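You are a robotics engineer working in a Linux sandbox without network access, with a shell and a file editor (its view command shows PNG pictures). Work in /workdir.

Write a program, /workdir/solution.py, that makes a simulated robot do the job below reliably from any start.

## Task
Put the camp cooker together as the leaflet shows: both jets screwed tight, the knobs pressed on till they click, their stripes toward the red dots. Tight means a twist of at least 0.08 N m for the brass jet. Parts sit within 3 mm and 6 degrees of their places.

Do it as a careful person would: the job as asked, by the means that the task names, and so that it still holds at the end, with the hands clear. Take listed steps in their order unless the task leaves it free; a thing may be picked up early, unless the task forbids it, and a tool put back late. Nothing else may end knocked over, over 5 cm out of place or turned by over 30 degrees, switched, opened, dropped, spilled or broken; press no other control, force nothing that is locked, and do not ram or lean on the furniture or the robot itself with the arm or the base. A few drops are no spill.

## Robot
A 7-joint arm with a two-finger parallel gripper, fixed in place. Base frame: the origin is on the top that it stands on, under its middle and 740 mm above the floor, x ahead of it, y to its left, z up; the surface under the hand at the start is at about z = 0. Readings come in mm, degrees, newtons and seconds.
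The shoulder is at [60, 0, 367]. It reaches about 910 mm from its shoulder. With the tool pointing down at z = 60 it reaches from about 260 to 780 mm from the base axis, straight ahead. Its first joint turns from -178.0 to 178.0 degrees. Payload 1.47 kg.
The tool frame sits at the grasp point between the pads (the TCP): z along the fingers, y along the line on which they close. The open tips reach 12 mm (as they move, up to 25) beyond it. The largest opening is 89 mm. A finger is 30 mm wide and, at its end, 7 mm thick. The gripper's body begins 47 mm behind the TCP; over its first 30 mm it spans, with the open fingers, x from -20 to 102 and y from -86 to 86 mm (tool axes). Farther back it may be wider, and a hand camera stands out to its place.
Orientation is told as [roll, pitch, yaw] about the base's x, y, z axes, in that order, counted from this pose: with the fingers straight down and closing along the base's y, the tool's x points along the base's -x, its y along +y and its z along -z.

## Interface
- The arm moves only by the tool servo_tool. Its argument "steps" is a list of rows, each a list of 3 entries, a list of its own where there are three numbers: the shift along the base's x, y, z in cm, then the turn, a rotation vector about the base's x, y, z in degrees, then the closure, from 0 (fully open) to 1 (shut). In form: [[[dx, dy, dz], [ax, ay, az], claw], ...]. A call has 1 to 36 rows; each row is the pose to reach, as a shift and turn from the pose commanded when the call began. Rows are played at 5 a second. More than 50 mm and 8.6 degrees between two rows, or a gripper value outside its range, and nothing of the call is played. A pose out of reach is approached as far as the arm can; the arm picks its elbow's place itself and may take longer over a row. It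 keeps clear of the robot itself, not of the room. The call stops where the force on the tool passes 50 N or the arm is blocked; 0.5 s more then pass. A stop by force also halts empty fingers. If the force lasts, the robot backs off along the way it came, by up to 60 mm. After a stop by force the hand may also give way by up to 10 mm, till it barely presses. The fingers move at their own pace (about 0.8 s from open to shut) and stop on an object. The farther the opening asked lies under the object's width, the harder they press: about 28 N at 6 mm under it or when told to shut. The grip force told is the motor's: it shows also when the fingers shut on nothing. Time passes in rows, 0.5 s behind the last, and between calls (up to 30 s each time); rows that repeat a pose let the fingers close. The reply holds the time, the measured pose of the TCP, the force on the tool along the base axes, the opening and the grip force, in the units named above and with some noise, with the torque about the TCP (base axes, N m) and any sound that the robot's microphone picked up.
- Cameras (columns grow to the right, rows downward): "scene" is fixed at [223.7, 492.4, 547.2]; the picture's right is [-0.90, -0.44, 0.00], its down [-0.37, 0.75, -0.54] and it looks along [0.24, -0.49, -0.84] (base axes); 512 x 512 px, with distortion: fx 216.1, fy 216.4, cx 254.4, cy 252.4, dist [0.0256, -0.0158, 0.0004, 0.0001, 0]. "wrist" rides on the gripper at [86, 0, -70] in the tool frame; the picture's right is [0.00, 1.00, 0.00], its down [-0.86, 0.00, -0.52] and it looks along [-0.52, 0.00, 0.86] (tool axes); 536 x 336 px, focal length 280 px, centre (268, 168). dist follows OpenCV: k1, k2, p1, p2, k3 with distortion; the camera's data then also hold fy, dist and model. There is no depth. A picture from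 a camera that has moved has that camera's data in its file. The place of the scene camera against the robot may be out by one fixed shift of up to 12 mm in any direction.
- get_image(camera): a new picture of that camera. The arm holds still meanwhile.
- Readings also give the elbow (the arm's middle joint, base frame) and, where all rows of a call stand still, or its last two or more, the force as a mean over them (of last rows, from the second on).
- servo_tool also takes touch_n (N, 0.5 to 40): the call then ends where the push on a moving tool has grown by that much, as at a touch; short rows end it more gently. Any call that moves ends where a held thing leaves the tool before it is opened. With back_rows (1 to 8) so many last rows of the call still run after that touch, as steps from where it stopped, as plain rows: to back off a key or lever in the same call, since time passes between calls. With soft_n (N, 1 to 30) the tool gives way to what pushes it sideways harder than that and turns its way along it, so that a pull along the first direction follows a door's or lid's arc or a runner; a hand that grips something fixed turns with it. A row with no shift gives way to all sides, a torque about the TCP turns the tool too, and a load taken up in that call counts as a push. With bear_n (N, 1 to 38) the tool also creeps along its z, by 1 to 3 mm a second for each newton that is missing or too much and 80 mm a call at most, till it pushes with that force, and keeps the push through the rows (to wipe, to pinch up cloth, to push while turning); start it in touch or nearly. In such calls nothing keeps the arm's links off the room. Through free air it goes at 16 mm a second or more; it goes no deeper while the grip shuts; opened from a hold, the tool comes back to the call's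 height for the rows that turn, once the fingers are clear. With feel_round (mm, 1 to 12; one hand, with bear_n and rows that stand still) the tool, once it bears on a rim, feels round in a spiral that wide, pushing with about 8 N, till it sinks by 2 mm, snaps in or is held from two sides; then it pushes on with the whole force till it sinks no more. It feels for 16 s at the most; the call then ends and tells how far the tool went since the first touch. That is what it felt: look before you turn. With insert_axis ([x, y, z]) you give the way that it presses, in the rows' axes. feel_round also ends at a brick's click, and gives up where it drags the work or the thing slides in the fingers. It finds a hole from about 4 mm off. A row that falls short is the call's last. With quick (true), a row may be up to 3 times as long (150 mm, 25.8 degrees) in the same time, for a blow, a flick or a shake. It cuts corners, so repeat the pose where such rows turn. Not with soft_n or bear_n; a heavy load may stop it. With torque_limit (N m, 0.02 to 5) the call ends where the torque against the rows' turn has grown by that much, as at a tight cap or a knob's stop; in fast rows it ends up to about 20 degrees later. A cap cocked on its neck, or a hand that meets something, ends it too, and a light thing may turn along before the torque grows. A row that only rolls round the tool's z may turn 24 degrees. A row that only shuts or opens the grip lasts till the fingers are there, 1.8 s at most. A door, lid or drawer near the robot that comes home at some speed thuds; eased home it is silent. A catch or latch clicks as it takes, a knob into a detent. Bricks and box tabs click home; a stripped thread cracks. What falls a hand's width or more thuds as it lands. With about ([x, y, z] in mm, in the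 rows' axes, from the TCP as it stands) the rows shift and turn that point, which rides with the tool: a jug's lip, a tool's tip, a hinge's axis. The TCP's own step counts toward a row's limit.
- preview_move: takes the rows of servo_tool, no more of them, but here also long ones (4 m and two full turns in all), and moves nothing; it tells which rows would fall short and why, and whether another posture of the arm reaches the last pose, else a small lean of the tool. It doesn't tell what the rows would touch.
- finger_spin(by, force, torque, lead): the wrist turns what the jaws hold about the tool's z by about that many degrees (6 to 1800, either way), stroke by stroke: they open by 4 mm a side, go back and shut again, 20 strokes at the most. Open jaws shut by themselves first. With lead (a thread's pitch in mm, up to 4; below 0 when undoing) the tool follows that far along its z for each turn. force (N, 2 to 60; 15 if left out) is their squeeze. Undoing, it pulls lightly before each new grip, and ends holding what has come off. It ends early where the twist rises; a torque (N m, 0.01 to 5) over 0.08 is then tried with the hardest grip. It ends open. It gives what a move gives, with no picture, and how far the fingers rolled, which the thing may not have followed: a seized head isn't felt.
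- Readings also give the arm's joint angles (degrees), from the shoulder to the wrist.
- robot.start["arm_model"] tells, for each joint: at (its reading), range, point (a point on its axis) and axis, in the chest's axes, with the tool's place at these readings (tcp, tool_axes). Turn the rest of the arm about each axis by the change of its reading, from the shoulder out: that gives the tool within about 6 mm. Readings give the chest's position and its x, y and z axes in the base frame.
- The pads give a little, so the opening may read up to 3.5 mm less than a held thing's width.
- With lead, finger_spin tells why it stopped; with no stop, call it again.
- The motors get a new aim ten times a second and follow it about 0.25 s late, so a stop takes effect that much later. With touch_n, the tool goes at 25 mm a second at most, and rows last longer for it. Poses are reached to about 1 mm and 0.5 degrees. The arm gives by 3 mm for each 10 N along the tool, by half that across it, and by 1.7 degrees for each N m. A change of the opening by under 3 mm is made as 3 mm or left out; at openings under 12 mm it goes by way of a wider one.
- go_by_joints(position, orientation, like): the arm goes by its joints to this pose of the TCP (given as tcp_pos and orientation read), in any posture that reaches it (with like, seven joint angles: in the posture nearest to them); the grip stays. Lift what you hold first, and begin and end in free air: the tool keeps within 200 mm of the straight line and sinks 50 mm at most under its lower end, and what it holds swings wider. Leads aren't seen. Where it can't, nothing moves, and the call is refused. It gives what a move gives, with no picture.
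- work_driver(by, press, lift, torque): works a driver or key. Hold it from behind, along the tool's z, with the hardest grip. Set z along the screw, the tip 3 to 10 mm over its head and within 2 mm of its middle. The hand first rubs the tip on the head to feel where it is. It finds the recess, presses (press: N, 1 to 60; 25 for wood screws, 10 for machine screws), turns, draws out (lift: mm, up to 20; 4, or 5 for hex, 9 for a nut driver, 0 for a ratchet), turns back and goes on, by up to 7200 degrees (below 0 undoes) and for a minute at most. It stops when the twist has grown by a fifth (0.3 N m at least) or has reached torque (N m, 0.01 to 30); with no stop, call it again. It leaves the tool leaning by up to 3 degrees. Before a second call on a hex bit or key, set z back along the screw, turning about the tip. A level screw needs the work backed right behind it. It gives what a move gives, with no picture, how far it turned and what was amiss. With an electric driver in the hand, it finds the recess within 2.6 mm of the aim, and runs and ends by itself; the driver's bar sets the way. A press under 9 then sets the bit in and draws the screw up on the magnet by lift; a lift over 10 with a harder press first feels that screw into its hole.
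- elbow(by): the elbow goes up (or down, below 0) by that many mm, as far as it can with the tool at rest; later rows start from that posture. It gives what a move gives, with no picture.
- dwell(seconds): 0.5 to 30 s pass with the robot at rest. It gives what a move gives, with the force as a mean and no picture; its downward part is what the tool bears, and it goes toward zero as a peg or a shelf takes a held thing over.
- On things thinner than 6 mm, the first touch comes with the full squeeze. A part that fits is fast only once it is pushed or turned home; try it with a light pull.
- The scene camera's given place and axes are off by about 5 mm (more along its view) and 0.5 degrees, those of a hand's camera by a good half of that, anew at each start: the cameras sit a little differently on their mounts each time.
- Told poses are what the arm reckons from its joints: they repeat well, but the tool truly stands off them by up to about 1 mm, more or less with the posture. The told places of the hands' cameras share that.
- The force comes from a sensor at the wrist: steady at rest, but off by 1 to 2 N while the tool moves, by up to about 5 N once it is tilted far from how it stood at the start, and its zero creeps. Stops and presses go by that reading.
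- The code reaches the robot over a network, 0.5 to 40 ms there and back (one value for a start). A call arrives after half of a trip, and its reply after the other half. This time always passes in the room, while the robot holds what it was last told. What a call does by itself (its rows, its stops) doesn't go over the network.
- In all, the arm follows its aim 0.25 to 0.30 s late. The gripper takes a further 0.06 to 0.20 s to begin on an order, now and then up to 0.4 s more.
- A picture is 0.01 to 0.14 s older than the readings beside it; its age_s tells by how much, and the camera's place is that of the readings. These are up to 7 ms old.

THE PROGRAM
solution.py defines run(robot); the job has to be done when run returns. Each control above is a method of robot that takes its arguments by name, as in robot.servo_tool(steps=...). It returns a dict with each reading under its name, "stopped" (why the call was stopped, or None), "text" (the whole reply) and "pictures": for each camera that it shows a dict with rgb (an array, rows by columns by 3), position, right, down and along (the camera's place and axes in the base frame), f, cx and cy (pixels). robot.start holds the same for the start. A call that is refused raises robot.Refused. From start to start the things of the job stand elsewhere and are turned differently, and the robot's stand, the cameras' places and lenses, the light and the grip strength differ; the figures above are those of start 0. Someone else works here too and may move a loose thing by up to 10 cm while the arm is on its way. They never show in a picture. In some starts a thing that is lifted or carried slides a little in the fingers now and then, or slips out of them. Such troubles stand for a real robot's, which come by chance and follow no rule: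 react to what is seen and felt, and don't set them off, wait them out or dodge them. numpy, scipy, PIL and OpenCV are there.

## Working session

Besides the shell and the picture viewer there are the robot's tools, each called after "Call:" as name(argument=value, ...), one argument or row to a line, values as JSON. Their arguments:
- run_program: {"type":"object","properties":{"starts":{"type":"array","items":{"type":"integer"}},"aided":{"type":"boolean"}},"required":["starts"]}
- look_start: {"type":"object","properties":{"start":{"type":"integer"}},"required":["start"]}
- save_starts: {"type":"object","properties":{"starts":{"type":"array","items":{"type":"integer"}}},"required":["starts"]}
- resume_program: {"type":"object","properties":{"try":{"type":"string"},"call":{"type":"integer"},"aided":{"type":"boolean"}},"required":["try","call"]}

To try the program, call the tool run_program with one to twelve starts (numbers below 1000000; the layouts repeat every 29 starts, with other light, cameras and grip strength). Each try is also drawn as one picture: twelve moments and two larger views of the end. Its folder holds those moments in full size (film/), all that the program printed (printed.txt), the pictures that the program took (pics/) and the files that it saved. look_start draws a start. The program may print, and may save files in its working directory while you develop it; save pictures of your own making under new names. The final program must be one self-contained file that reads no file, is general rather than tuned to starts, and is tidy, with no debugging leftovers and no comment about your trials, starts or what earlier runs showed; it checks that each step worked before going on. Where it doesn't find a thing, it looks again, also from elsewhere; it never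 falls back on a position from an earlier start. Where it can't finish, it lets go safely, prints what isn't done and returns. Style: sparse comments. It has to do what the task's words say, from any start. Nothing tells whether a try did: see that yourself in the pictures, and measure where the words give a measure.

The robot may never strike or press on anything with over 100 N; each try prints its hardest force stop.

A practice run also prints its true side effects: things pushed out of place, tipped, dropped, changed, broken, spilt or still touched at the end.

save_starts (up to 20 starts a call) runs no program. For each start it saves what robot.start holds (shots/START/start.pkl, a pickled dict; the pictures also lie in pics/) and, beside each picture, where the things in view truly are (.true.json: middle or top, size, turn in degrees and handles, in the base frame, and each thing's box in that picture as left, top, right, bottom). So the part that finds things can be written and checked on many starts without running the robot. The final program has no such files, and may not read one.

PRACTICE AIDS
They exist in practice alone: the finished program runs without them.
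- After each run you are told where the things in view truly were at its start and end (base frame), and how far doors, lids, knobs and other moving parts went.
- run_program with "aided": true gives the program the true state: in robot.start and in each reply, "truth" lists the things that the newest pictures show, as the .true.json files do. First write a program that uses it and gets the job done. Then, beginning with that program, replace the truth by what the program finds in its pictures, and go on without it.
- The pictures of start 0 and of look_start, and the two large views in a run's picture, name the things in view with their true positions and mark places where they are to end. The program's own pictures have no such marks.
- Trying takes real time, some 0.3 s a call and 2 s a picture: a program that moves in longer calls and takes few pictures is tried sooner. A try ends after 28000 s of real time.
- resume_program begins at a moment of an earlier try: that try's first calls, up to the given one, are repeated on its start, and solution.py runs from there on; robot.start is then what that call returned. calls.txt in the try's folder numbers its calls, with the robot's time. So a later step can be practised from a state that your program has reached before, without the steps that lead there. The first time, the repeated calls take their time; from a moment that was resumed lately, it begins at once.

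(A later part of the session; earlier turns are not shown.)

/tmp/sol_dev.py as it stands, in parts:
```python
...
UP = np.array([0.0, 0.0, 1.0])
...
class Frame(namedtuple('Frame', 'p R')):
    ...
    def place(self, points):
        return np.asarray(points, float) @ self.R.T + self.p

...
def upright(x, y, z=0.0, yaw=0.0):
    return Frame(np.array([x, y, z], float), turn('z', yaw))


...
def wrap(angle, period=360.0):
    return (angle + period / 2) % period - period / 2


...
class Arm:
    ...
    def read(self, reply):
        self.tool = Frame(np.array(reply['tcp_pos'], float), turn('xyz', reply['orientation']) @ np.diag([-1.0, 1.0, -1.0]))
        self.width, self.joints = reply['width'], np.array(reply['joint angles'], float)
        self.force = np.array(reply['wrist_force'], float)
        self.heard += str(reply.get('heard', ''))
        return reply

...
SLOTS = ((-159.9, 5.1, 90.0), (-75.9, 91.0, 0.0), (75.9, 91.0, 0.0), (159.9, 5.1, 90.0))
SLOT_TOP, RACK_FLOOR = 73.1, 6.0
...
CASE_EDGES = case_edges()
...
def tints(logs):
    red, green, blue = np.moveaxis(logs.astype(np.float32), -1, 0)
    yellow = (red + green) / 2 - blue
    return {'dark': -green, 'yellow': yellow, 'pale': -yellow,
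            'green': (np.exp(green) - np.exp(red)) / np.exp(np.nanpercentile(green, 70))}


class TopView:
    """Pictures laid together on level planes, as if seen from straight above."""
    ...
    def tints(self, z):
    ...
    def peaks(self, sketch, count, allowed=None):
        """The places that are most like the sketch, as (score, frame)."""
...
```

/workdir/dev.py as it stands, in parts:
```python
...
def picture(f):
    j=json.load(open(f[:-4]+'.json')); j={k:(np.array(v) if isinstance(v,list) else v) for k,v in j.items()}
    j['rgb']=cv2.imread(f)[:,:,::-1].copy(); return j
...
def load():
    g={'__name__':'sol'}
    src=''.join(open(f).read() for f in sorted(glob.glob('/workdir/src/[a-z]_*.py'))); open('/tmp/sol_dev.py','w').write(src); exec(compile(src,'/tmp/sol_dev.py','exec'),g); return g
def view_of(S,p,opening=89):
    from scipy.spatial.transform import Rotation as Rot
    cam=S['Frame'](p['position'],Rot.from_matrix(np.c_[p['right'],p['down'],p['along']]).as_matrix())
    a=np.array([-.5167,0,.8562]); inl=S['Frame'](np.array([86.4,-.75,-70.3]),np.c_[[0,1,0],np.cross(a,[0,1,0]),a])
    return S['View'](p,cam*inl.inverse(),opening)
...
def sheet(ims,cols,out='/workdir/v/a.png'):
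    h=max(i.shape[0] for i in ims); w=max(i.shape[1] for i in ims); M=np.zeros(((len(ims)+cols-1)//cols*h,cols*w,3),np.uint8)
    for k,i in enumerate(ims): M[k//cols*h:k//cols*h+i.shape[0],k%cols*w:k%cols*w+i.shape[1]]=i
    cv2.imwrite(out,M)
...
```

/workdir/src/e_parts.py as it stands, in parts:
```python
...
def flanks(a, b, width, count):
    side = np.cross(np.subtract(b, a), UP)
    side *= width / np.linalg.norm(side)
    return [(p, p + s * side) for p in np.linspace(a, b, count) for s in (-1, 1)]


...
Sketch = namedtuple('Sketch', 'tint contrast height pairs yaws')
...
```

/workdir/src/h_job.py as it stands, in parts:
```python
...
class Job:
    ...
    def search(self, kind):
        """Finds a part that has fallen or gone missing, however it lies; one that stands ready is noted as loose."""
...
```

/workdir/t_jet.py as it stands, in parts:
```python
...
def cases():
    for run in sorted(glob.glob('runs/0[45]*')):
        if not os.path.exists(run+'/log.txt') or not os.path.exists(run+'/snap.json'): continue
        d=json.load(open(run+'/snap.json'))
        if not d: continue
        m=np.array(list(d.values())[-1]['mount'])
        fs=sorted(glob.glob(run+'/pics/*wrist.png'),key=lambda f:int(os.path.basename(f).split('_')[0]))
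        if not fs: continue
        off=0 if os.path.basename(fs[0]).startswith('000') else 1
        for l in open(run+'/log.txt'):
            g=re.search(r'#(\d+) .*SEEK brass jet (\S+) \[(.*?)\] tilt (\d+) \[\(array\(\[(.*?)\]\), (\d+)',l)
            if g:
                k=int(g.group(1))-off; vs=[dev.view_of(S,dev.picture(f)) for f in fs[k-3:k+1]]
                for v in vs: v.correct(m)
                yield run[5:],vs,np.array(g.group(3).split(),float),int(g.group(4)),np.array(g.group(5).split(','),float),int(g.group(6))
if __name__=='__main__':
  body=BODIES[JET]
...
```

```bash
cd /workdir; sed -n 331,610p src/h_job.py; cat dbg.py dev.py drill2.py verdict.py resume.sh
```

```text
    def screw(self, place):
        """Grips the jet by its top, so that the fingertips stay off the burner as it goes down."""
        arm, self.load, self.astray = self.arm, None, place.p
        for tips in (9, 7.5, 6.5, 6.5, 6.5):
            arm.jaws(25)
            arm.line(Pose(np.array([*arm.pose.p[:2], place.p[2] + tips + finger_reach(16)]), arm.pose.heading, 0.0))
            reply = arm.read(self.robot.finger_spin(by=720, lead=1.0, torque=0.12))
            arm.aim, arm.claw = arm.tool, 1 - arm.width / 89
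            if 'twist' in (reply['stopped'] or ''):
                self.note_done()
                arm.jaws(34)
                return arm.follow(rise(arm.pose, arm.pose.p[2] + 40))
        raise Trouble('the jet does not get tight')

    def press(self):
        """Presses the knob on; if no click was heard, a light pull tells whether it is fast."""
        arm, pose = self.arm, self.arm.pose
        for depth in range(1, 20):
            if 'snap' in arm.heard or arm.force[2] > 41 or arm.play([raised(pose, -depth)]):
                break
        arm.line(pose, 4)
        if 'snap' not in arm.heard and not arm.touch(raised(pose, 8), 1, 6):
            raise Trouble('the knob does not click')

    def note_done(self):
        self.done.append(self.todo.pop(0))
        self.astray = None

    def seat(self, plan, seat):
        arm, kind = self.arm, plan.part.kind
        heading = plan.seat.yaw + plan.leave + plan.hold.heading
        self.travel(raised(self.pose_at(self.case * seat, heading, plan.lean), kind.entry + kind.sag + 20))
        view = self.look()
        self.check_load(view)
        self.check_case(view)
        arm.heard, place = '', self.case * seat
        (self.thread if kind in (JET, KNOB) else self.lower)(self.pose_at(place, heading, plan.lean))
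        if kind is JET:
            return self.screw(place)
        if kind is KNOB:
            self.press()
        self.let_go()
        self.note_done()
        arm.follow(rise(arm.pose, arm.pose.p[2] + 35))
        if kind is not KNOB and not self.looks_seated(kind, place, self.look()):
            self.todo.insert(0, self.done.pop())
            self.astray = place.p
            raise Trouble(f'the {kind.name} does not seem to sit in its place')

    @staticmethod
    def looks_seated(kind, place, view):
        if kind is SHIELD:
            return bead_offset(place, view) is not None
        frame, share = fit(kind.shape, place, [view], (3, 3, 0, 0, 0, 4 * bool(kind.symmetry)), (8, 5, 3, 2, 1.5))
        return share > 0.4 and close_to(place, frame, 2.7, 5)

    def steady(self, seat):
        """Where a shield has tipped to one side of its slot, a finger eases its bead back."""
        arm, place, opening = self.arm, self.case * seat, 28
        plan = plan_move(Part(SHIELD, place), place, self.blocks(), [Hold(0, 0, 75, 0, opening - SHIELD.slack, 0)], SHIELD.leans)
        if plan.hold is None:
            return
        over = raised(grasp_pose(plan.hold, place, plan.take, plan.lean), 50)
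        arm.claw = 1 - opening / 89
        self.travel(over)
        view, beyond, side = self.look(), 1.4, 0
        self.check_case(view)
        place = self.case * seat
        low = grasp_pose(plan.hold, place, plan.take, plan.lean)
        for _ in range(6):
            aside = bead_offset(place, view)
            if aside is None or abs(aside) < 4:
                return
            beyond, side = beyond + 0.8 * side * np.sign(aside), np.sign(aside)
            arm.line(raised(low, 15))
            if not arm.touch(low, 4):
                arm.line(shifted(low, -side * (opening / 2 - 3 + beyond) * place.R[:, 1]), 1)
                arm.line(low, 3)
            arm.line(over)
            view = self.look()

    # ------------------------------------------------------------ setting a fallen part right

    def load_points(self):
        return np.vstack([hand_points(self.arm.width), self.load.held.place(BODIES[self.load.kind].corners)])

    def leave_on_table(self, lean, turned):
        pose = plan_rest(self.arm.tool.p, lean, turned, self.load_points(), self.blocks(), self.table)
        if pose is None:
            raise Trouble('there is no free spot on the table')
        self.travel(raised(pose, 45)._replace(lean=max(lean, -10)))
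        arm, over = self.arm, self.arm.pose
        if lean < -30:
            arm.hop(over)
        arm.line(raised(pose, 20))
        arm.touch(raised(pose, -4))
        self.let_go()
        arm.line(raised(over, 30))

    def stand_up(self, part):
        arm, regrip = self.arm, plan_regrip(part, self.blocks())
        if regrip.pose is None:
            return self.drag(part)
        arm.claw = 1 - (regrip.width + 14) / 89
        self.travel(raised(regrip.pose, BODIES[part.kind].size / 2 + 15))
        if arm.touch(regrip.pose, 2) and arm.tool.p[2] > regrip.pose.p[2] + 2.5:
            raise Trouble(f'something is in the way of the fallen {part.kind.name}')
        self.shut(*part, regrip.width, 5)
        if arm.touch(raised(arm.pose, 12), 3, 10):
            self.let_go()
            raise Trouble(f'the fallen {part.kind.name} is caught')
        self.leave_on_table(regrip.lean, regrip.twist)

    def drag(self, part):
        """Draws a part away from what it lies against or too close to."""
        arm, (pose, way) = self.arm, plan_drag(part, self.blocks())
        arm.claw = 1.0
        self.travel(raised(pose, 30))
        arm.touch(raised(pose, -8), 1.5, 3)
        arm.wipe(shifted(arm.pose, way))
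        arm.follow(rise(arm.pose, arm.pose.p[2] + 70))
        self.astray = part.frame.place(BODIES[part.kind].middle) + way

    def move_clear(self, part):
        self.loose, self.astray = [other for other in self.loose if other is not part], part.frame.p
        self.arm.jaws(89)
        merit, frame, _ = self.seek(part.kind, part.frame.p)
        if merit < 0.8:
            raise Lost(f'the {part.kind.name} is not where it was')
        self.drag(Part(part.kind, frame))

    def take_by_edges(self, frame, pose, side):
        """The fingers open only just wide enough, so one first sweeps the bead along while the other rides over the plate."""
        arm, to_bead = self.arm, side * unit(pose.heading + 90)
        low = shifted(pose, 2.8 * UP + 4 * to_bead)._replace(roll=-2.0 * side)
        self.travel(raised(low, 15))
        arm.touch(low, 1.5, 3)
        arm.line(shifted(low, -7 * to_bead), 2)
        arm.line(shifted(pose, 4 * UP - 0.5 * to_bead), 2)
        arm.touch(raised(arm.pose, -8), 1, 3)
        arm.line(raised(arm.pose, 0.8))
        self.shut(SHIELD, frame, 85)
        arm.line(raised(arm.pose, 12), 3)

    def lean_on_wall(self):
        """Leans the shield that is held by its edges against the cooker, with its bead hooked over the slot's rim."""
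        arm, pose, out = self.arm, wall_pose(self.case), self.case.R[:, 0]
        uphill = -6 * tool_at(pose).R[:, 1]
        self.travel(shifted(pose, 25 * UP + 20 * out))
        arm.line(shifted(pose, uphill + 8 * out), 5)
        arm.touch(shifted(pose, uphill - 8 * out), 1, 2)
        arm.touch(shifted(arm.pose, out - uphill), 1, 3)
        self.load, self.astray = None, self.case.place([WALL + 15, WALL_Y, 0])
        arm.jaws(89)
        arm.line(shifted(arm.pose, 30 * out + 2 * UP), 3)
        arm.line(Pose(arm.pose.p + 110 * UP, pose.heading, 0.0))

    def take_leaning(self, frame, seat):
        """Pushes the shield upright by its bead, stands it clear of the wall and takes a deep grip; returns the plan."""
        arm, out = self.arm, self.case.R[:, 0]
        bead, foot = (upright(*frame.place(z * UP)[:2], 0, frame.yaw) for z in (82, 0))
        plan = plan_seating(Part(SHIELD, shifted(foot, 25 * out)), seat, self.blocks())
        if plan.hold is None:
            raise Trouble('there is no room to grip the leaning shield')

        def pose(place, tips):
            return grasp_pose(plan.hold._replace(tips=tips), place, plan.take, plan.lean)

        arm.claw = 1 - 22 / 89
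        self.travel(pose(bead, 100))
        arm.touch(pose(bead, SLOT_TOP + 2), 1.5, 3)
        arm.line(pose(shifted(foot, 7 * out), SLOT_TOP + 3), 3)
        arm.line(pose(foot, SLOT_TOP + 3), 3)
        arm.jaws(14)
        arm.touch(pose(foot, 63), 1.5, 3)
        self.shut(SHIELD, foot, 6)
        arm.line(pose(foot, 67), 3)
        arm.line(pose(plan.part.frame, 67), 5)
        arm.touch(pose(plan.part.frame, 59), 1, 2)
        self.load = None
        arm.jaws(15)
        self.grip(plan)
        return plan

    def rescue_shield(self, frame, seat):
        """Does the next thing that a fallen shield needs to get clear, lean against the cooker, and be seated from there."""
        foot, top = self.case.local(frame.place([0 * UP, 82 * UP]))
        if frame.tilt < 30 and top[0] < WALL < foot[0] - 16 and max(abs(foot[1] - WALL_Y), abs(top[1] - WALL_Y)) < 25:
            return self.seat(self.take_leaning(frame, self.case * seat), seat)
        cost, pose, side = plan_edge_grip(frame, self.blocks())
        if abs(frame.tilt - 89) > 6 or cost == np.inf:
            return self.drag(Part(SHIELD, frame))
        self.take_by_edges(frame, pose, side)
        if side < 0:
            return self.leave_on_table(0.0, 100 * np.sign(twist(pose) or 1))
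        self.lean_on_wall()

    def rescue(self, kind, seat):
        frame, place = self.search(kind), self.case * seat
        off = place.inverse() * frame
        if self.astray is None:
            return
        in_place = np.linalg.norm(off.p[:2]) < 3.5 and off.tilt < 8 and abs(wrap(off.yaw, kind.symmetry or 1)) < 6
        if in_place and kind is JET and off.p[2] < 5.5:
            self.arm.claw = 1 - 25 / 89
            self.travel(Pose(place.p + 50 * UP, polar(place.p)[1], 0.0))
            self.screw(place)
        elif in_place and kind not in (JET, KNOB) and off.p[2] < 3:
            self.note_done()
        elif kind is SHIELD:
            self.rescue_shield(frame, seat)
        else:
            self.stand_up(Part(kind, frame))

    # ------------------------------------------------------------ the order of work

    def advance(self):
        """Does the next thing that the next part needs."""
        kind, seat = self.todo[0]
        if self.lost:
            return self.survey()
        if self.astray is not None or all(part.kind is not kind for part in self.loose):
            return self.rescue(kind, seat)
        place = self.case * seat
        plan = self.approach(kind, place)
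        if plan.hold is None:
            return self.move_clear(plan.part)
        self.take(plan)
        if plan.seat is place:
            return self.seat(plan, seat)
        frame = self.set_down(self.pose_at(plan.seat, plan.seat.yaw + plan.leave + plan.hold.heading, plan.lean))
        self.loose, self.astray = self.loose + [Part(kind, upright(*frame.p[:2], 0, frame.yaw))], None

    def free_hand(self):
        """After a trouble: puts down what is held, or notes where it fell, and rises."""
        arm = self.arm
        arm.untangle()
        if self.holding() and self.load.kind is SHIELD and np.linalg.norm(arm.tool.p - self.load.source.p) > 30:
            self.leave_on_table(0.0, 0.0)
        elif self.holding():
            arm.play(rise(arm.pose, arm.pose.p[2] + 10))
            self.set_down(self.load.source)
        elif self.load:
            self.astray, self.load = arm.tool.place(self.load.held.p), None
        elif arm.claw == 1:
            arm.jaws(arm.width + 12)
        arm.play(rise(arm.pose, arm.pose.p[2] + 50 * (arm.pose.p[2] < 200)))


def run(robot):
    job, trouble, attempts = Job(robot), None, 0
    while job.todo and attempts < 14:
        left = len(job.todo)
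        try:
            if trouble:
                job.free_hand()
            trouble = None
            job.advance()
        except (Trouble, robot.Refused) as error:
            trouble = error
            job.lost |= isinstance(error, Lost)
        attempts = 0 if len(job.todo) < left else attempts + 1
    try:
        job.free_hand()
        for seat in [seat for kind, seat in job.done if kind is SHIELD]:
            job.steady(seat)
    except (Trouble, robot.Refused):
        job.arm.jaws(job.arm.width + 15)
    job.arm.play(rise(job.arm.pose, 300))
    if job.todo:
        print('Not done:', ', '.join(kind.name for kind, _ in job.todo), f'({trouble})' if trouble else '')


# ======== development log (not part of the final file)
np.set_printoptions(precision=1, suppress=True, linewidth=200)
import pickle as _pk, traceback as _tb, time as _time
_J = {}
_L = []
def _log(*a): _L.append(' '.join(map(str, ('[%d #%d %.0fs]' % (_J.get('n', 0), _J.get('pic', 0), _J.get('t', 0)), *a))))
def _wrap(cls, name, after=None, before=None):
    f = getattr(cls, name) if isinstance(cls, type) else cls[name]
    def g(*a, **k):
        if before: before(*a, **k)
        r = f(*a, **k)
        if after: after(r, *a, **k)
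        return r
    setattr(cls, name, g) if isinstance(cls, type) else cls.__setitem__(name, g)
class _R:
    Refused = None
    def __init__(s, r): s.r = r; s.start = r.start; s.Refused = r.Refused
    def __getattr__(s, name):
        def call(**k):
            _J['n'] = _J.get('n', 0) + 1
            o = getattr(s.r, name)(**k); _J['t'] = o.get('t', _J.get('t', 0))
            if name == 'get_image': _J['pic'] = _J.get('pic', 0) + 1
            if 'truth' in o: _J['truth'] = o['truth']
            if 'joint angles' in o: _J['last'] = o
            st = o.get('stopped')
            so = [l for l in o['text'].split('\n') if l.startswith('stops so far')]
            if so and so != _J.get('so'): _J['so'] = so; _log('STOP FORCE', so[0][13:], name, (st or '')[:70], o['tcp_pos'], o['joint angles'], o['wrist_force'])
            if name == 'finger_spin': _log('spin', o['tcp_pos'], st and st[:60], o.get('fingers rolled'), o.get('strokes'), o['wrist_torque'], o['width'])
            elif (st and 'changed by as much' not in st and 'sank' not in st) or 'out of reach' in o['text']: _log('STOP', name, st, o['tcp_pos'], o['wrist_force'], o['joint angles'], o['text'][-150:].replace('\n', '|') if not st else '')
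            if 'heard' in o: _log('heard', o['heard'], o['wrist_force'])
            return o
        return call
def _fit_log(r, shape, frame, views, spread, *a, **k):
    if _J.get('fit'):
        d = frame.inverse() * r[0]; ax = views[0].tool.R
        _log('   ', _J['fit'], (r[0].p - frame.p) @ ax, Rotation.from_matrix(r[0].R @ frame.R.T).as_rotvec(degrees=True) @ ax, '%.2f' % r[1])
_wrap(globals(), 'fit', _fit_log)
def _tag(name):
    f = getattr(Job, name)
    def g(*a, **k):
        old = _J.get('fit'); _J['fit'] = name
        try: return f(*a, **k)
        finally: _J['fit'] = old
    setattr(Job, name, g)
for _n in ('grip', 'check_load', 'check_case', 'lean_on_wall'): _tag(_n)
def _mute(name):
    f = globals()[name]
    def g(*a, **k):
        old = _J.get('fit'); _J['fit'] = None
        try: return f(*a, **k)
        finally: _J['fit'] = old
    globals()[name] = g
_mute('find_stray'); _mute('find_parts'); _mute('find_case')
def _plan_log(p, job, kind, seat):
    if p.hold is None: return _log('NO PLAN TROUBLE', kind.name, p.part.frame.p)
    a, b = grasp_pose(p.hold, p.part.frame, p.take, p.lean), grasp_pose(p.hold, p.seat, p.leave, p.lean)
    _log(kind.name.upper(), p.part.frame.p[:2], 'cost %.0f lean %d' % (p.cost, p.lean), 'detour' * (p.seat is not seat), *['r%d b%d t%d' % (*polar(q.p), twist(q)) for q in (a, b)])
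_wrap(Job, 'choose', _plan_log)
def _touch_log(r, arm, goal, *a, **k):
    if r: _log('    touch', arm.tool.p - goal.p, arm.force, 'w', arm.width)
_wrap(Arm, 'touch', _touch_log)
_wrap(Job, 'thread', lambda r, job, pose: _log('    felt', (job.arm.tool.p - pose.p) @ turn('z', pose.heading)))
_wrap(Job, 'take', lambda r, job, plan: _log('    width', job.arm.width))
_wrap(Job, 'survey', lambda r, job: _log('SURVEY', len(job.loose), 'of', len(job.todo), job.case.p, '%.1f' % job.case.yaw, job.mount, job.leaflet and job.leaflet.p))
_wrap(Job, '__init__', lambda r, job, robot: _J.update(job=job))
def _trouble(s, *a): Exception.__init__(s, *a); _log('TROUBLE', *a)
Trouble.__init__ = _trouble
_KINDS = {k.name: k for k in (JET, DISH, *RINGS, *CAPS, SUPPORT, KNOB, SHIELD)}
_SNAP = {}
def _f(f): return f and (f.p.tolist(), f.R.tolist())
def _F(f): return f and Frame(np.array(f[0]), np.array(f[1]))
def _snap(job, *a):
    _SNAP[_J.get('n', 0)] = dict(mount=job.mount.tolist(), case=_f(job.case), leaflet=_f(job.leaflet), loose=[(p.kind.name, _f(p.frame)) for p in job.loose],
        table=[p.tolist() for p in job.table], rack=[_f(f) for f in job.rack], done=len(job.done), claw=job.arm.claw)
_wrap(Job, 'advance', before=lambda job: job.case and job.astray is None and _snap(job))
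_ls = Job.looks_seated
def _ls2(kind, place, view):
    _J['fit'] = 'looks_seated'; r = _ls(kind, place, view); _J['fit'] = None
    return r
Job.looks_seated = staticmethod(_ls2)
_wrap(Job, 'find_again', lambda r, job, part, view: _log('    again', part.frame.local(r.p), '%.1f' % (r.yaw - part.frame.yaw)))
_wrap(globals(), 'bead_offset', lambda r, place, view: _log('      bead', r, [(place.local(c), t) for c, t in _near(SHIELD, place.p)]))
def _near(kind, p):
    T = sorted([t for t in _J.get('truth', []) if t['name'] == kind.name], key=lambda t: np.linalg.norm(np.array(t['centre']) - p))
    return [(np.array(t['centre']), t['tilt']) for t in T[:1]]
_wrap(Job, 'seek', lambda r, job, kind, *a: _log('SEEK', kind.name, '%.2f' % r[0], *([r[1].place(BODIES[kind].middle), 'tilt %.0f' % r[1].tilt, _near(kind, r[1].p)] if r[1] else [])))
_wrap(globals(), 'plan_regrip', lambda r, *a: _log('REGRIP cost %.0f' % r.cost, *([r.pose.p, 'tw %.0f' % twist(r.pose), r.pose.lean, '->', r.lean, '%.0f' % r.twist] if r.pose else [])))
_wrap(globals(), 'plan_rest', lambda r, *a: _log('  rest', r and (r.p, round(twist(r)))))
_wrap(Job, 'drag', before=lambda *a: _log('DRAG'))
_wrap(Job, 'take_by_edges', before=lambda job, f, pose, side: _log('EDGES', side, '%.0f' % twist(pose)))
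_wrap(Job, 'lean_on_wall', lambda r, job: _log('LEANS'))
_wrap(Job, 'take_leaning', before=lambda job, f, s: _log('LEANS take', job.case.local(f.p)))
def _restore(d):
    survey = Job.survey
    def first(job):
        Job.survey = survey; job.lost = False
        job.mount, job.case, job.leaflet = np.r_[d['mount'], 0, 0, 0][:9], _F(d['case']), _F(d['leaflet'])
        job.loose = [Part(_KINDS[n], _F(f)) for n, f in d['loose']]; job.table = [np.array(p) for p in d['table']] + list(job.leaflet.place([(-200, 60, 0), (200, 60, 0)])); job.rack = [_F(f) for f in d['rack']]
        job.done, job.todo, job.arm.claw = list(STEPS[:d['done']]), list(STEPS[d['done']:]), d['claw']
    Job.survey = first
_run = run
def run(robot):
    t0 = _time.process_time()
    try: _run(_R(robot))
    except Exception: print(_tb.format_exc()[-600:])
    __import__('json').dump(_SNAP, open('snap.json', 'w'))
    open('log.txt', 'w').write('\n'.join(_L))
    print('\n'.join([l[:110] for l in _L if any(w in l for w in ('TROUBLE', 'FORCE', 'SURVEY', 'detour', 'SEEK', 'REGRIP', 'DRAG', 'EDGES', 'LEANS'))][:_J.get('lines', 18)]))
    print('END', _J['t'], 'todo', [k.name for k, _ in _J['job'].todo])
    _log('END cpu %.0f' % (_time.process_time() - t0))
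import json,glob,os,cv2,numpy as np,sys
np.set_printoptions(precision=2,suppress=True,linewidth=170)
def picture(f):
    j=json.load(open(f[:-4]+'.json')); j={k:(np.array(v) if isinstance(v,list) else v) for k,v in j.items()}
    j['rgb']=cv2.imread(f)[:,:,::-1].copy(); return j
def dataset(run):
    fs=sorted(glob.glob(f'runs/{run}/pics/*wrist.png'))[1:]; log=json.load(open(f'runs/{run}/log.json'))
    T={}
    for l in log:
        for t in l['truth']: T[(t['name'],tuple(t['centre']))]=t
    return [picture(f) for f in fs],log,list(T.values())
def load():
    g={'__name__':'sol'}
    src=''.join(open(f).read() for f in sorted(glob.glob('/workdir/src/[a-z]_*.py'))); open('/tmp/sol_dev.py','w').write(src); exec(compile(src,'/tmp/sol_dev.py','exec'),g); return g
def view_of(S,p,opening=89):
    from scipy.spatial.transform import Rotation as Rot
    cam=S['Frame'](p['position'],Rot.from_matrix(np.c_[p['right'],p['down'],p['along']]).as_matrix())
    a=np.array([-.5167,0,.8562]); inl=S['Frame'](np.array([86.4,-.75,-70.3]),np.c_[[0,1,0],np.cross(a,[0,1,0]),a])
    return S['View'](p,cam*inl.inverse(),opening)
def overlay(S,v,items,k=4,box=None,size=None,gamma=.7):
    im=(255*(np.clip(v.rgb[:,:,::-1],0,255)/255)**gamma).astype(np.uint8); im[v.free==0]=im[v.free==0]*.7+[60,0,0]
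    U=[v.project(S['moved'](sh(fr.local(v.camera.p)),fr)[:,:3]) for sh,fr in items]
    if box is None:
        A=np.vstack(U); lo=np.clip(A.min(0)-8,0,[500,300]); hi=np.clip(A.max(0)+8,lo+20,[536,336]); box=(int(lo[0]),int(lo[1]),int(hi[0]),int(hi[1]))
    x0,y0,x1,y1=box
    if size: k=size/max(x1-x0,y1-y0)
    im=cv2.resize(im[y0:y1,x0:x1],None,fx=k,fy=k,interpolation=cv2.INTER_CUBIC)
    for u in np.vstack(U) if U else []:
        if np.abs(u).max()<2000: cv2.circle(im,(int(((u[0]-x0+.5)*k-.5)*8),int(((u[1]-y0+.5)*k-.5)*8)),9,(0,0,255),-1,cv2.LINE_AA,3)
    return im
def sheet(ims,cols,out='/workdir/v/a.png'):
    h=max(i.shape[0] for i in ims); w=max(i.shape[1] for i in ims); M=np.zeros(((len(ims)+cols-1)//cols*h,cols*w,3),np.uint8)
    for k,i in enumerate(ims): M[k//cols*h:k//cols*h+i.shape[0],k%cols*w:k%cols*w+i.shape[1]]=i
    cv2.imwrite(out,M)
def shot_truth(s):
    T={}
    for f in glob.glob(f'/workdir/shots/{s}/pics/*.true.json'):
        j=json.load(open(f)); j=[v for v in j.values() if isinstance(v,list) and v and isinstance(v[0],dict)][0]
        for t in j: T[t['name'],tuple(t['centre'])]=t
    return list(T.values())
# drill: the first carry of each listed step is dropped somewhere on its way by opening the fingers
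import random as _rd
_DROP = {}
_travel = Job.travel
def _drop(job, goal):
    k = len(job.done)
    if not job.load or k not in _DROP or goal.p[2] < 70: return _travel(job, goal)
    rng = _rd.Random(int(job.case.p[0]) + k); lo, hi, *to = _DROP.pop(k)
    if to: goal = Pose(np.array(to[:3], float), polar(to)[1] + to[3], 0.0)
    arm, glide = job.arm, job.arm.glide
    def part_way(way, step):
        n = max(2, int(len(way) * rng.uniform(lo, hi))); glide(way[:max(n - 3, 1)], step)
        rows = [r for a, b in zip([arm.pose] + way[max(n - 3, 1):n + 1], way[max(n - 3, 1):n + 1]) for r in straight(a, b, step)][:6] or [arm.pose]
        claw = max(1 - (arm.width + (30 if job.load.kind is SHIELD else 12)) / 89, 0)
        steps = [[((tool_at(q).p - arm.aim.p) / 10).tolist(), Rotation.from_matrix(tool_at(q).R @ arm.aim.R.T).as_rotvec(degrees=True).tolist(),
                  1.0 if i < len(rows) - 3 else claw] for i, q in enumerate(rows)]
        arm.read(arm.robot.servo_tool(steps=steps)); arm.aim = arm.tool; arm.play([arm.pose] * 3); job.load = job.load._replace(width=200)
        raise Trouble('drill drop %s %.2f at %s' % (job.load.kind.name, n / len(way), arm.tool.place(job.load.held.p)))
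    arm.glide = part_way
    try: _travel(job, goal)
    finally: del arm.glide
Job.travel = _drop
_adv = Job.advance
def _capped(job):
    _J['tries'] = _J.get('tries', 0) + 1 if _J.get('left') == len(job.todo) else 0; _J['left'] = len(job.todo)
    if _J['tries'] > 6 or len(job.done) >= _J.get('until', 99): job.todo.clear(); return
    _adv(job)
Job.advance = _capped
_TOPPLE = {}
_travel2 = Job.travel
def _topple(job, goal):
    k = len(job.done)
    if not job.load or k not in _TOPPLE: return _travel2(job, goal)
    roll, z = _TOPPLE.pop(k); arm = job.arm
    spot = free_spots(job.table, job.blocks())[0][1]
    over = Pose(spot + 130 * UP, polar(spot)[1], 0.0); _travel(job, over)
    arm.line(over._replace(roll=roll)); arm.line(Pose(spot + z * UP, over.heading, 0.0, roll))
    at = arm.tool.place(job.load.held.p); arm.jaws(arm.width + 25); arm.line(raised(arm.pose, 60)); arm.line(over)
    job.astray, job.load = at, None
    raise Trouble('drill topple at %s' % at)
Job.travel = _topple
_SLIDE = {}
_grip = Job.grip
def _slid(job, plan):
    _grip(job, plan); k = len(job.done)
    if k in _SLIDE:
        s, arm = _SLIDE.pop(k), job.arm; top = arm.pose
        arm.line(raised(top, -26), 6); arm.jaws(16); arm.line(raised(top, s - 26), 6); arm.jaws(0); arm.play([arm.pose]); _log('LEANS slid', s, arm.width)
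        arm.line(raised(top, max(0, s - 26)), 6)
Job.grip = _slid
_cl = Job.check_load
def _cl2(job, view):
    before = job.load.held; _cl(job, view); _log('LEANS check', (job.load.held.p - before.p), job.arm.width)
Job.check_load = _cl2
_ASKEW = set()
_cl3 = Job.check_load
def _cl4(job, view):
    if len(job.done) in _ASKEW: _ASKEW.remove(len(job.done)); raise Trouble('drill askew')
    _cl3(job, view)
Job.check_load = _cl4
_MID = {JET: 76, DISH: 62, RINGS[0]: 74, RINGS[1]: 74, CAPS[0]: 93, CAPS[1]: 93, SUPPORT: 86, KNOB: 70, SHIELD: 97.7}
_run2 = _run
def _run(robot):
    _run2(robot)
    job = _J['job']
    if 'truth' not in robot.start: return
    n, T = len(_L), []
    for k in (0, 1):
        job.arm.hop(eased(Pose(job.case.p + 330 * UP - 60 * unit(polar(job.case.p)[1]) + 90 * (2 * k - 1) * job.case.R[:, 0], polar(job.case.p)[1], -10)))
        job.look(); T += _J['truth']
    out = []
    def near(kind, p): return min([t for t in T if t['name'] == kind.name], key=lambda t: np.linalg.norm(t['centre'] - p), default=None)
    pairs = [(np.array([*s.p[:2], _MID[k]]), near(k, job.case.place([*s.p[:2], _MID[k]]))) for k, s in STEPS[2:12]]
    pairs = [(a, np.array(t['centre'], float)) for a, t in pairs if t and np.linalg.norm(t['centre'] - job.case.place(a)) < 9]
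    if len(pairs) > 3:
        x = least_squares(lambda x: np.concatenate([(upright(x[0], x[1], 0, x[2]).place(a) - b)[:2] for a, b in pairs]), [*job.case.p[:2], job.case.yaw], loss='soft_l1').x
        job.case = upright(x[0], x[1], 0, x[2])
    for i, (kind, seat) in enumerate(STEPS):
        p = job.case.place([*seat.p[:2], _MID[kind]])
        c = sorted([t for t in T if t['name'] == kind.name], key=lambda t: np.linalg.norm(t['centre'] - p))
        if not c or kind is JET and np.linalg.norm(c[0]['centre'] - p) > 50:
            out += ['%d unseen' % i] * (kind not in (JET, *RINGS)); continue
        e = (c[0]['centre'] - p) @ job.case.R; yaw = wrap(c[0]['yaw'] - job.case.yaw - seat.yaw * (kind is not KNOB), kind.symmetry or 1)
        if np.linalg.norm(e[:2]) > 2.6 or abs(e[2]) > 1.4 or c[0]['tilt'] > 4 or abs(yaw) > 3.5:
            out.append('%d %s %s tilt %d yaw %.0f' % (i, kind.name, e, c[0]['tilt'], yaw))
    print('tilts', [t['tilt'] for t in {tuple(t['centre']): t for t in T if t['name'] == SHIELD.name}.values()])
    print('VERDICT', '; '.join(out) or 'all right')
#!/bin/bash
# resume.sh RUN DONE [extra.py]: builds solution.py that goes on from the step DONE of RUN; prints the call number
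python3 - "$1" "$2" <<'P'
import json,sys
S=json.load(open(f'/workdir/runs/{sys.argv[1]}/snap.json')); n=min(int(k) for k,v in S.items() if v['done']==int(sys.argv[2]))
open('/tmp/r.py','w').write(open('/workdir/dbg.py').read()+'\n_restore(%r)\n_J["n"]=%d\n'%(S[str(n)],n)); print('call',n)
P
[ -n "$3" ] && cat "$3" >> /tmp/r.py
/workdir/build.sh /tmp/r.py
```

```bash
cd /workdir; ./py <<'E'
from dev import *
ims=[cv2.imread(f) for f in sorted(glob.glob('runs/060_start45/pics/*wrist.png'))[1:11]]
print(len(glob.glob('runs/060_start45/pics/*wrist.png')))
sheet(ims[3:10][::-1][:6],3)
E
cat t_case.py; ls runs/*/pics -d | wc -l
```

```text
141
import dev,glob,os,numpy as np,cv2,time,sys
S=dev.load()
def pics(run): return sorted(glob.glob(f'runs/{run}/pics/*wrist.png'),key=lambda f:int(os.path.basename(f).split('_')[0]))
def marks2(view):
    logs=np.log(view.rgb+8); 
    red,green,blue=(logs-cv2.medianBlur((logs*40).astype(np.uint8),21)/40).transpose(2,0,1)
    spots=[]
    for tint in (red-np.maximum(green,blue),blue-red):
        _,_,stats,centres=cv2.connectedComponentsWithStats(((tint>TH)*view.free).astype(np.uint8))
        places=view.on_plane(centres[1:],S['DECK'])
        area=stats[1:,4]*(np.linalg.norm(places-view.camera.p,axis=1)/view.f)**2
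        spots.append(places[(stats[1:,4]>=2)&(area>5)&(area<200)])
    return spots
old=S['marks']
for run in '035_start5 035_start8 036_start0 037_start3 037_start4 041_start1 048_start2 048_start9 049_start29 049_start33 049_start34 049_start39 049_start40 049_start41'.split():
    V=[dev.view_of(S,dev.picture(f)) for f in (pics(run)[:14] if run[-2:]!="34" else pics(run)[10:20]+pics(run)[50:54])]
    out=[]
    for m,TH in ((marks2,.2),(marks2,.25)):
        S['marks']=m; t=time.time()
        r=[S['find_case']([v])[1] for v in V]
        out.append(' '.join('%2d'%(100*x) for x in r[5:10] if x>.1).ljust(12)+'|'+str(sum(x>.25 for x in r[10:]))+' %.1fs'%(time.time()-t))
    print(run,*out,sep='   ')
51
```

View /workdir/v/a.png

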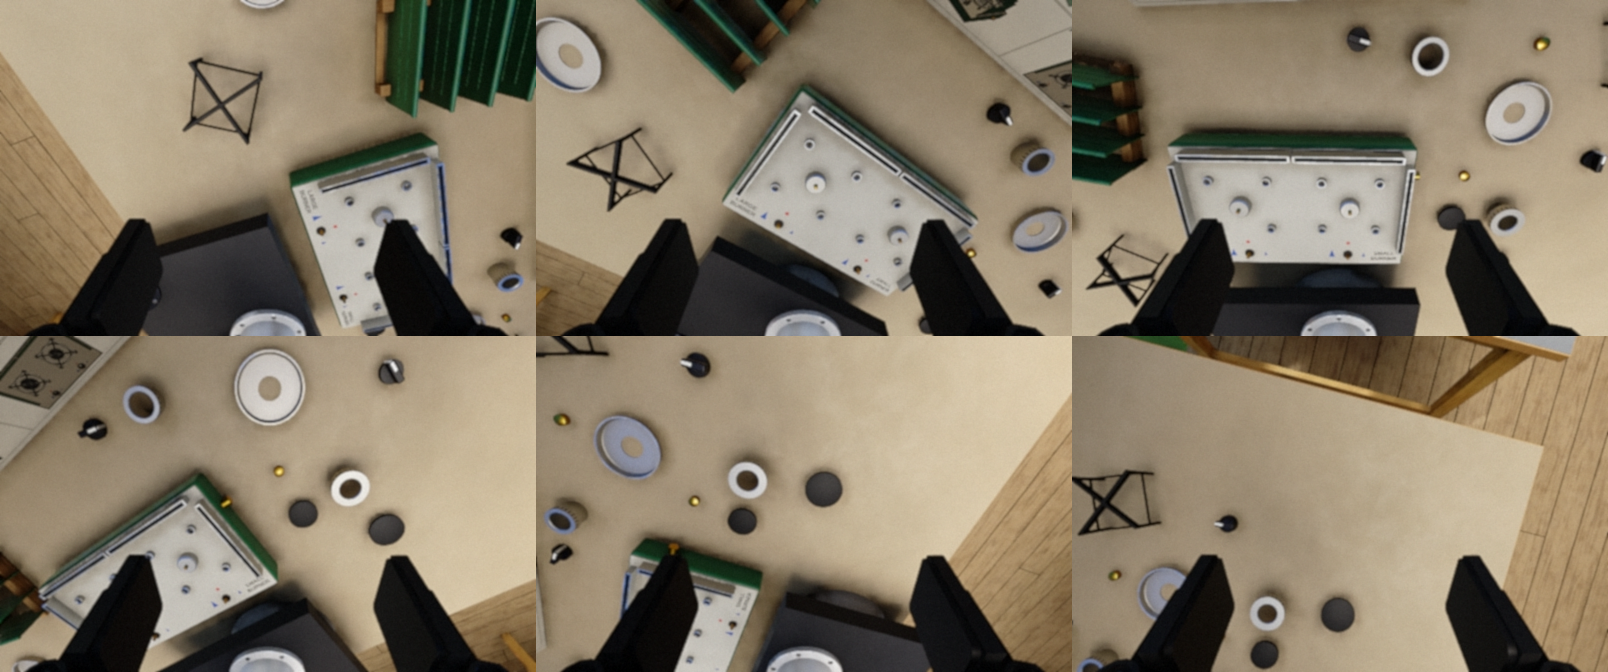

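```bash
cd /workdir; cat > t_case.py <<'E'
import dev,glob,os,re,numpy as np,cv2,time,sys
from multiprocessing import Pool
S=dev.load()
def pics(run): return sorted(glob.glob(f'{run}/pics/*wrist.png'),key=lambda f:int(os.path.basename(f).split('_')[0]))
RUNS=[]
for r in sorted(glob.glob('runs/*')):
    if not os.path.exists(r+'/log.txt') or len(pics(r))<15: continue
    L=open(r+'/log.txt').read()
    m=re.search(r'SURVEY \d+ of 16 \[\s*(\S+)\s+(\S+)\s+\S+\s*\] (\S+)',L)
    if m: RUNS.append((r,*map(float,m.groups())))
RUNS.append(('runs/060_start45',282,58,-91))
def views(r):
    P=pics(r); P=P[1:] if os.path.basename(P[0]).startswith('000') else P
    return [dev.view_of(S,dev.picture(f)) for f in P[:10]]
if __name__=='__main__':
    print(len(RUNS)); print([os.path.basename(f) for f in pics(RUNS[-1][0])[:3]])
    ims=[]
    for r in RUNS[-12:]:
        V=views(r[0]); top=S['TopView'](V,(100,-300),(600,400)); t=top.tints(73)
        ims.append(np.clip(np.nan_to_num(np.exp(-t['dark'])),0,255).astype(np.uint8)[::-1,::-1,None].repeat(3,2))
    dev.sheet(ims,4)
E
python3 t_case.py; nproc
```

```text
32
['000_wrist.png', '006_wrist.png', '009_wrist.png']
2
```

View /workdir/v/a.png

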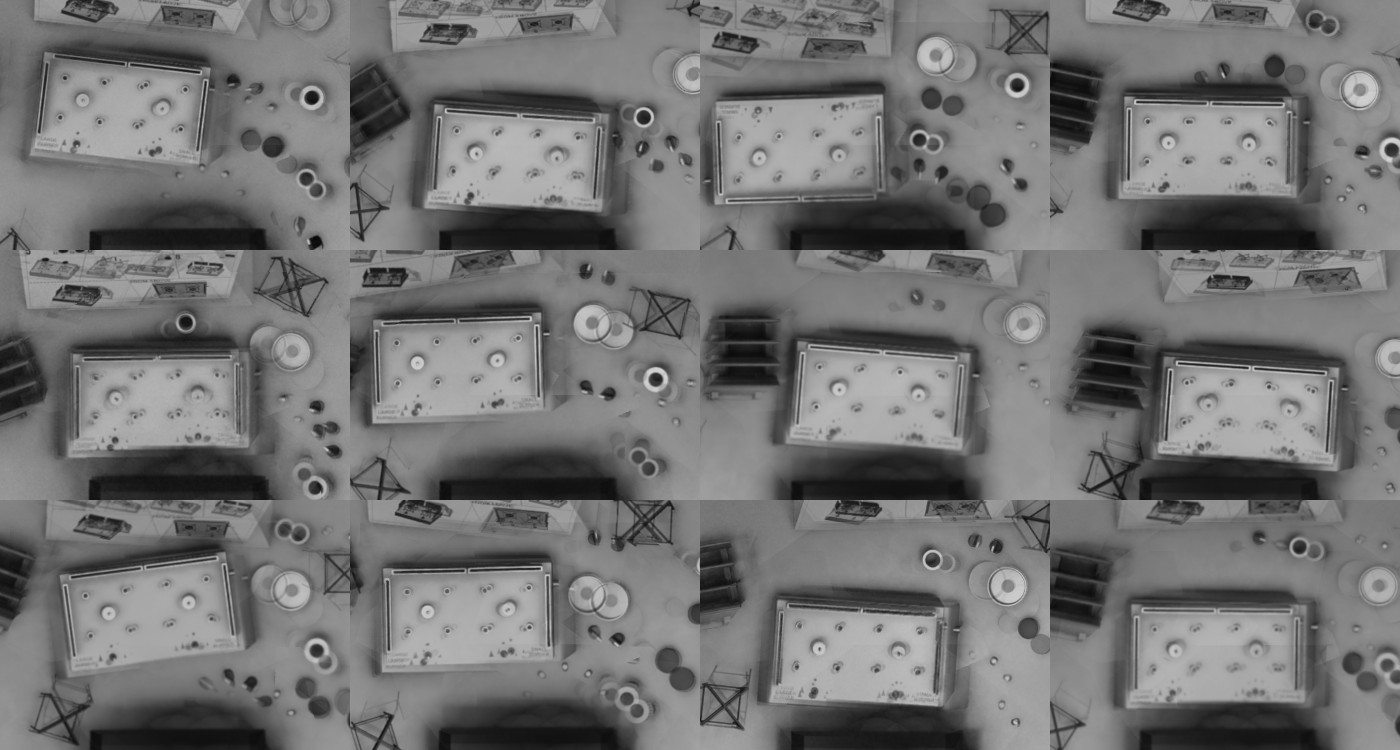

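```bash
cd /workdir; cat > /tmp/t1.py <<'E'
import sys; sys.path.insert(0,'/workdir')
from t_case import *
globals().update({k:S[k] for k in 'Sketch upright flanks SLOTS SLOT_TOP TopView fit case_shape match CASE_EDGES wrap UP'.split()})
def sk(w,step):
    return Sketch('dark',0.4,SLOT_TOP,[upright(x,y,0,yaw).place(pair) for x,y,yaw in SLOTS for pair in flanks((-62,0,0),(62,0,0),w,6)],np.arange(0,360,step))
def one(r):
    V=views(r[0]); t=time.time(); top=TopView(V,(150,-400),(600,400)); out=r[0][5:].ljust(13)
    for w,step in ((5,2),(6,2)):
        P=top.peaks(sk(w,step),3)
        out+=' | '+' '.join('%.2f(%.0f,%.0f)'%(s,np.linalg.norm(f.p[:2]-r[1:3]),wrap(f.yaw-r[3])) for s,f in P)
    return out+' %.1fs'%(time.time()-t)
with Pool(2) as p: print('\n'.join(p.map(one,RUNS)))
E
cd /workdir; python3 /tmp/t1.py
```

```text
035_start5    | 0.75(2,0) 0.43(35,2) 0.43(31,0) | 0.74(2,0) 0.50(33,2) 0.46(32,0) 1.3s
035_start8    | 0.50(5,1) 0.37(96,91) 0.33(23,1) | 0.58(5,1) 0.37(80,91) 0.36(35,1) 1.3s
036_start0    | 0.77(1,0) 0.41(182,-180) 0.41(28,0) | 0.78(1,0) 0.43(42,0) 0.42(28,0) 1.3s
036_start5    | 0.74(2,0) 0.43(34,2) 0.43(34,0) | 0.73(2,0) 0.51(32,2) 0.47(34,0) 1.3s
036_start8    | 0.52(4,1) 0.36(96,91) 0.36(33,1) | 0.57(4,1) 0.38(33,1) 0.37(80,91) 1.3s
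037_start3    | 0.53(5,1) 0.39(180,-179) 0.36(100,91) | 0.53(5,1) 0.39(180,-179) 0.35(100,91) 1.3s
037_start4    | 0.55(5,1) 0.36(30,1) 0.35(85,89) | 0.60(3,1) 0.40(32,1) 0.39(85,89) 1.3s
037_start5    | 0.76(2,0) 0.43(31,0) 0.42(34,2) | 0.75(2,0) 0.49(32,2) 0.45(34,0) 1.3s
041_start1    | 0.51(3,1) 0.43(30,-1) 0.38(96,91) | 0.58(3,1) 0.52(30,-1) 0.42(44,-1) 1.4s
041_start8    | 0.53(5,1) 0.37(96,91) 0.33(23,1) | 0.60(5,1) 0.37(80,91) 0.36(23,1) 1.4s
048_start2    | 0.69(1,1) 0.43(38,-1) 0.42(29,1) | 0.71(1,1) 0.46(38,-1) 0.45(29,1) 1.3s
048_start9    | 0.63(3,1) 0.44(27,1) 0.38(99,89) | 0.65(3,1) 0.46(27,-1) 0.41(84,89) 1.3s
049_start29   | 0.55(3,0) 0.35(99,90) 0.34(183,-180) | 0.53(3,0) 0.35(99,90) 0.32(183,-180) 1.3s
049_start33   | 0.54(2,-0) 0.35(97,92) 0.35(180,180) | 0.54(2,-0) 0.38(82,92) 0.36(180,180) 1.4s
049_start34   | 0.59(1,-1) 0.40(39,-1) 0.36(99,89) | 0.61(1,-1) 0.43(37,1) 0.36(99,89) 1.3s
049_start39   | 0.72(1,-0) 0.48(26,-0) 0.40(96,-90) | 0.78(1,-0) 0.53(28,-0) 0.43(33,-0) 1.3s
049_start40   | 0.57(22,-1) 0.40(16,179) 0.37(95,-91) | 0.57(24,-1) 0.43(2,-1) 0.39(83,89) 1.3s
049_start41   | 0.50(3,-0) 0.42(29,-0) 0.38(81,90) | 0.57(27,-0) 0.49(2,-0) 0.41(81,90) 1.3s
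055_start30   | 0.69(3,1) 0.53(29,-1) 0.36(34,1) | 0.72(3,1) 0.59(29,-1) 0.41(41,-1) 1.3s
055_start31   | 0.75(3,0) 0.43(38,-2) 0.41(27,0) | 0.77(3,0) 0.50(38,-2) 0.43(27,0) 1.3s
055_start32   | 0.66(2,1) 0.44(25,1) 0.39(180,-179) | 0.66(2,1) 0.46(25,1) 0.41(180,-179) 1.3s
055_start35   | 0.76(3,-0) 0.47(41,-0) 0.40(181,180) | 0.78(3,-0) 0.50(41,-0) 0.40(181,180) 1.3s
055_start36   | 0.69(1,0) 0.55(30,-180) 0.38(213,0) | 0.68(1,0) 0.58(30,-180) 0.40(213,0) 1.3s
055_start37   | 0.62(3,-1) 0.41(34,1) 0.36(99,-91) | 0.69(3,1) 0.46(34,1) 0.37(91,91) 1.3s
055_start38   | 0.51(25,-1) 0.40(2,179) 0.38(98,89) | 0.57(25,-1) 0.43(2,179) 0.40(83,89) 1.3s
055_start42   | 0.68(2,0) 0.41(27,0) 0.38(99,90) | 0.69(2,0) 0.44(27,0) 0.39(99,90) 1.3s
060_start43   | 0.46(3,1) 0.35(99,-89) 0.34(33,-1) | 0.48(3,1) 0.35(33,-1) 0.34(99,-89) 1.3s
060_start44   | 0.67(2,-0) 0.40(42,-0) 0.38(29,-0) | 0.68(2,-0) 0.43(42,-0) 0.38(29,-0) 1.3s
060_start46   | 0.67(2,0) 0.36(26,0) 0.34(182,-180) | 0.66(2,0) 0.39(27,0) 0.38(91,-90) 1.3s
060_start47   | 0.64(0,1) 0.40(26,1) 0.38(182,-179) | 0.66(0,1) 0.42(26,1) 0.38(182,-179) 1.3s
060_start48   | 0.58(4,-1) 0.41(178,179) 0.38(181,179) | 0.63(4,-1) 0.44(178,179) 0.40(36,-1) 1.3s
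060_start45   | 0.70(9,1) 0.38(43,1) 0.36(99,91) | 0.72(9,1) 0.42(43,1) 0.36(89,-89) 1.4s
```

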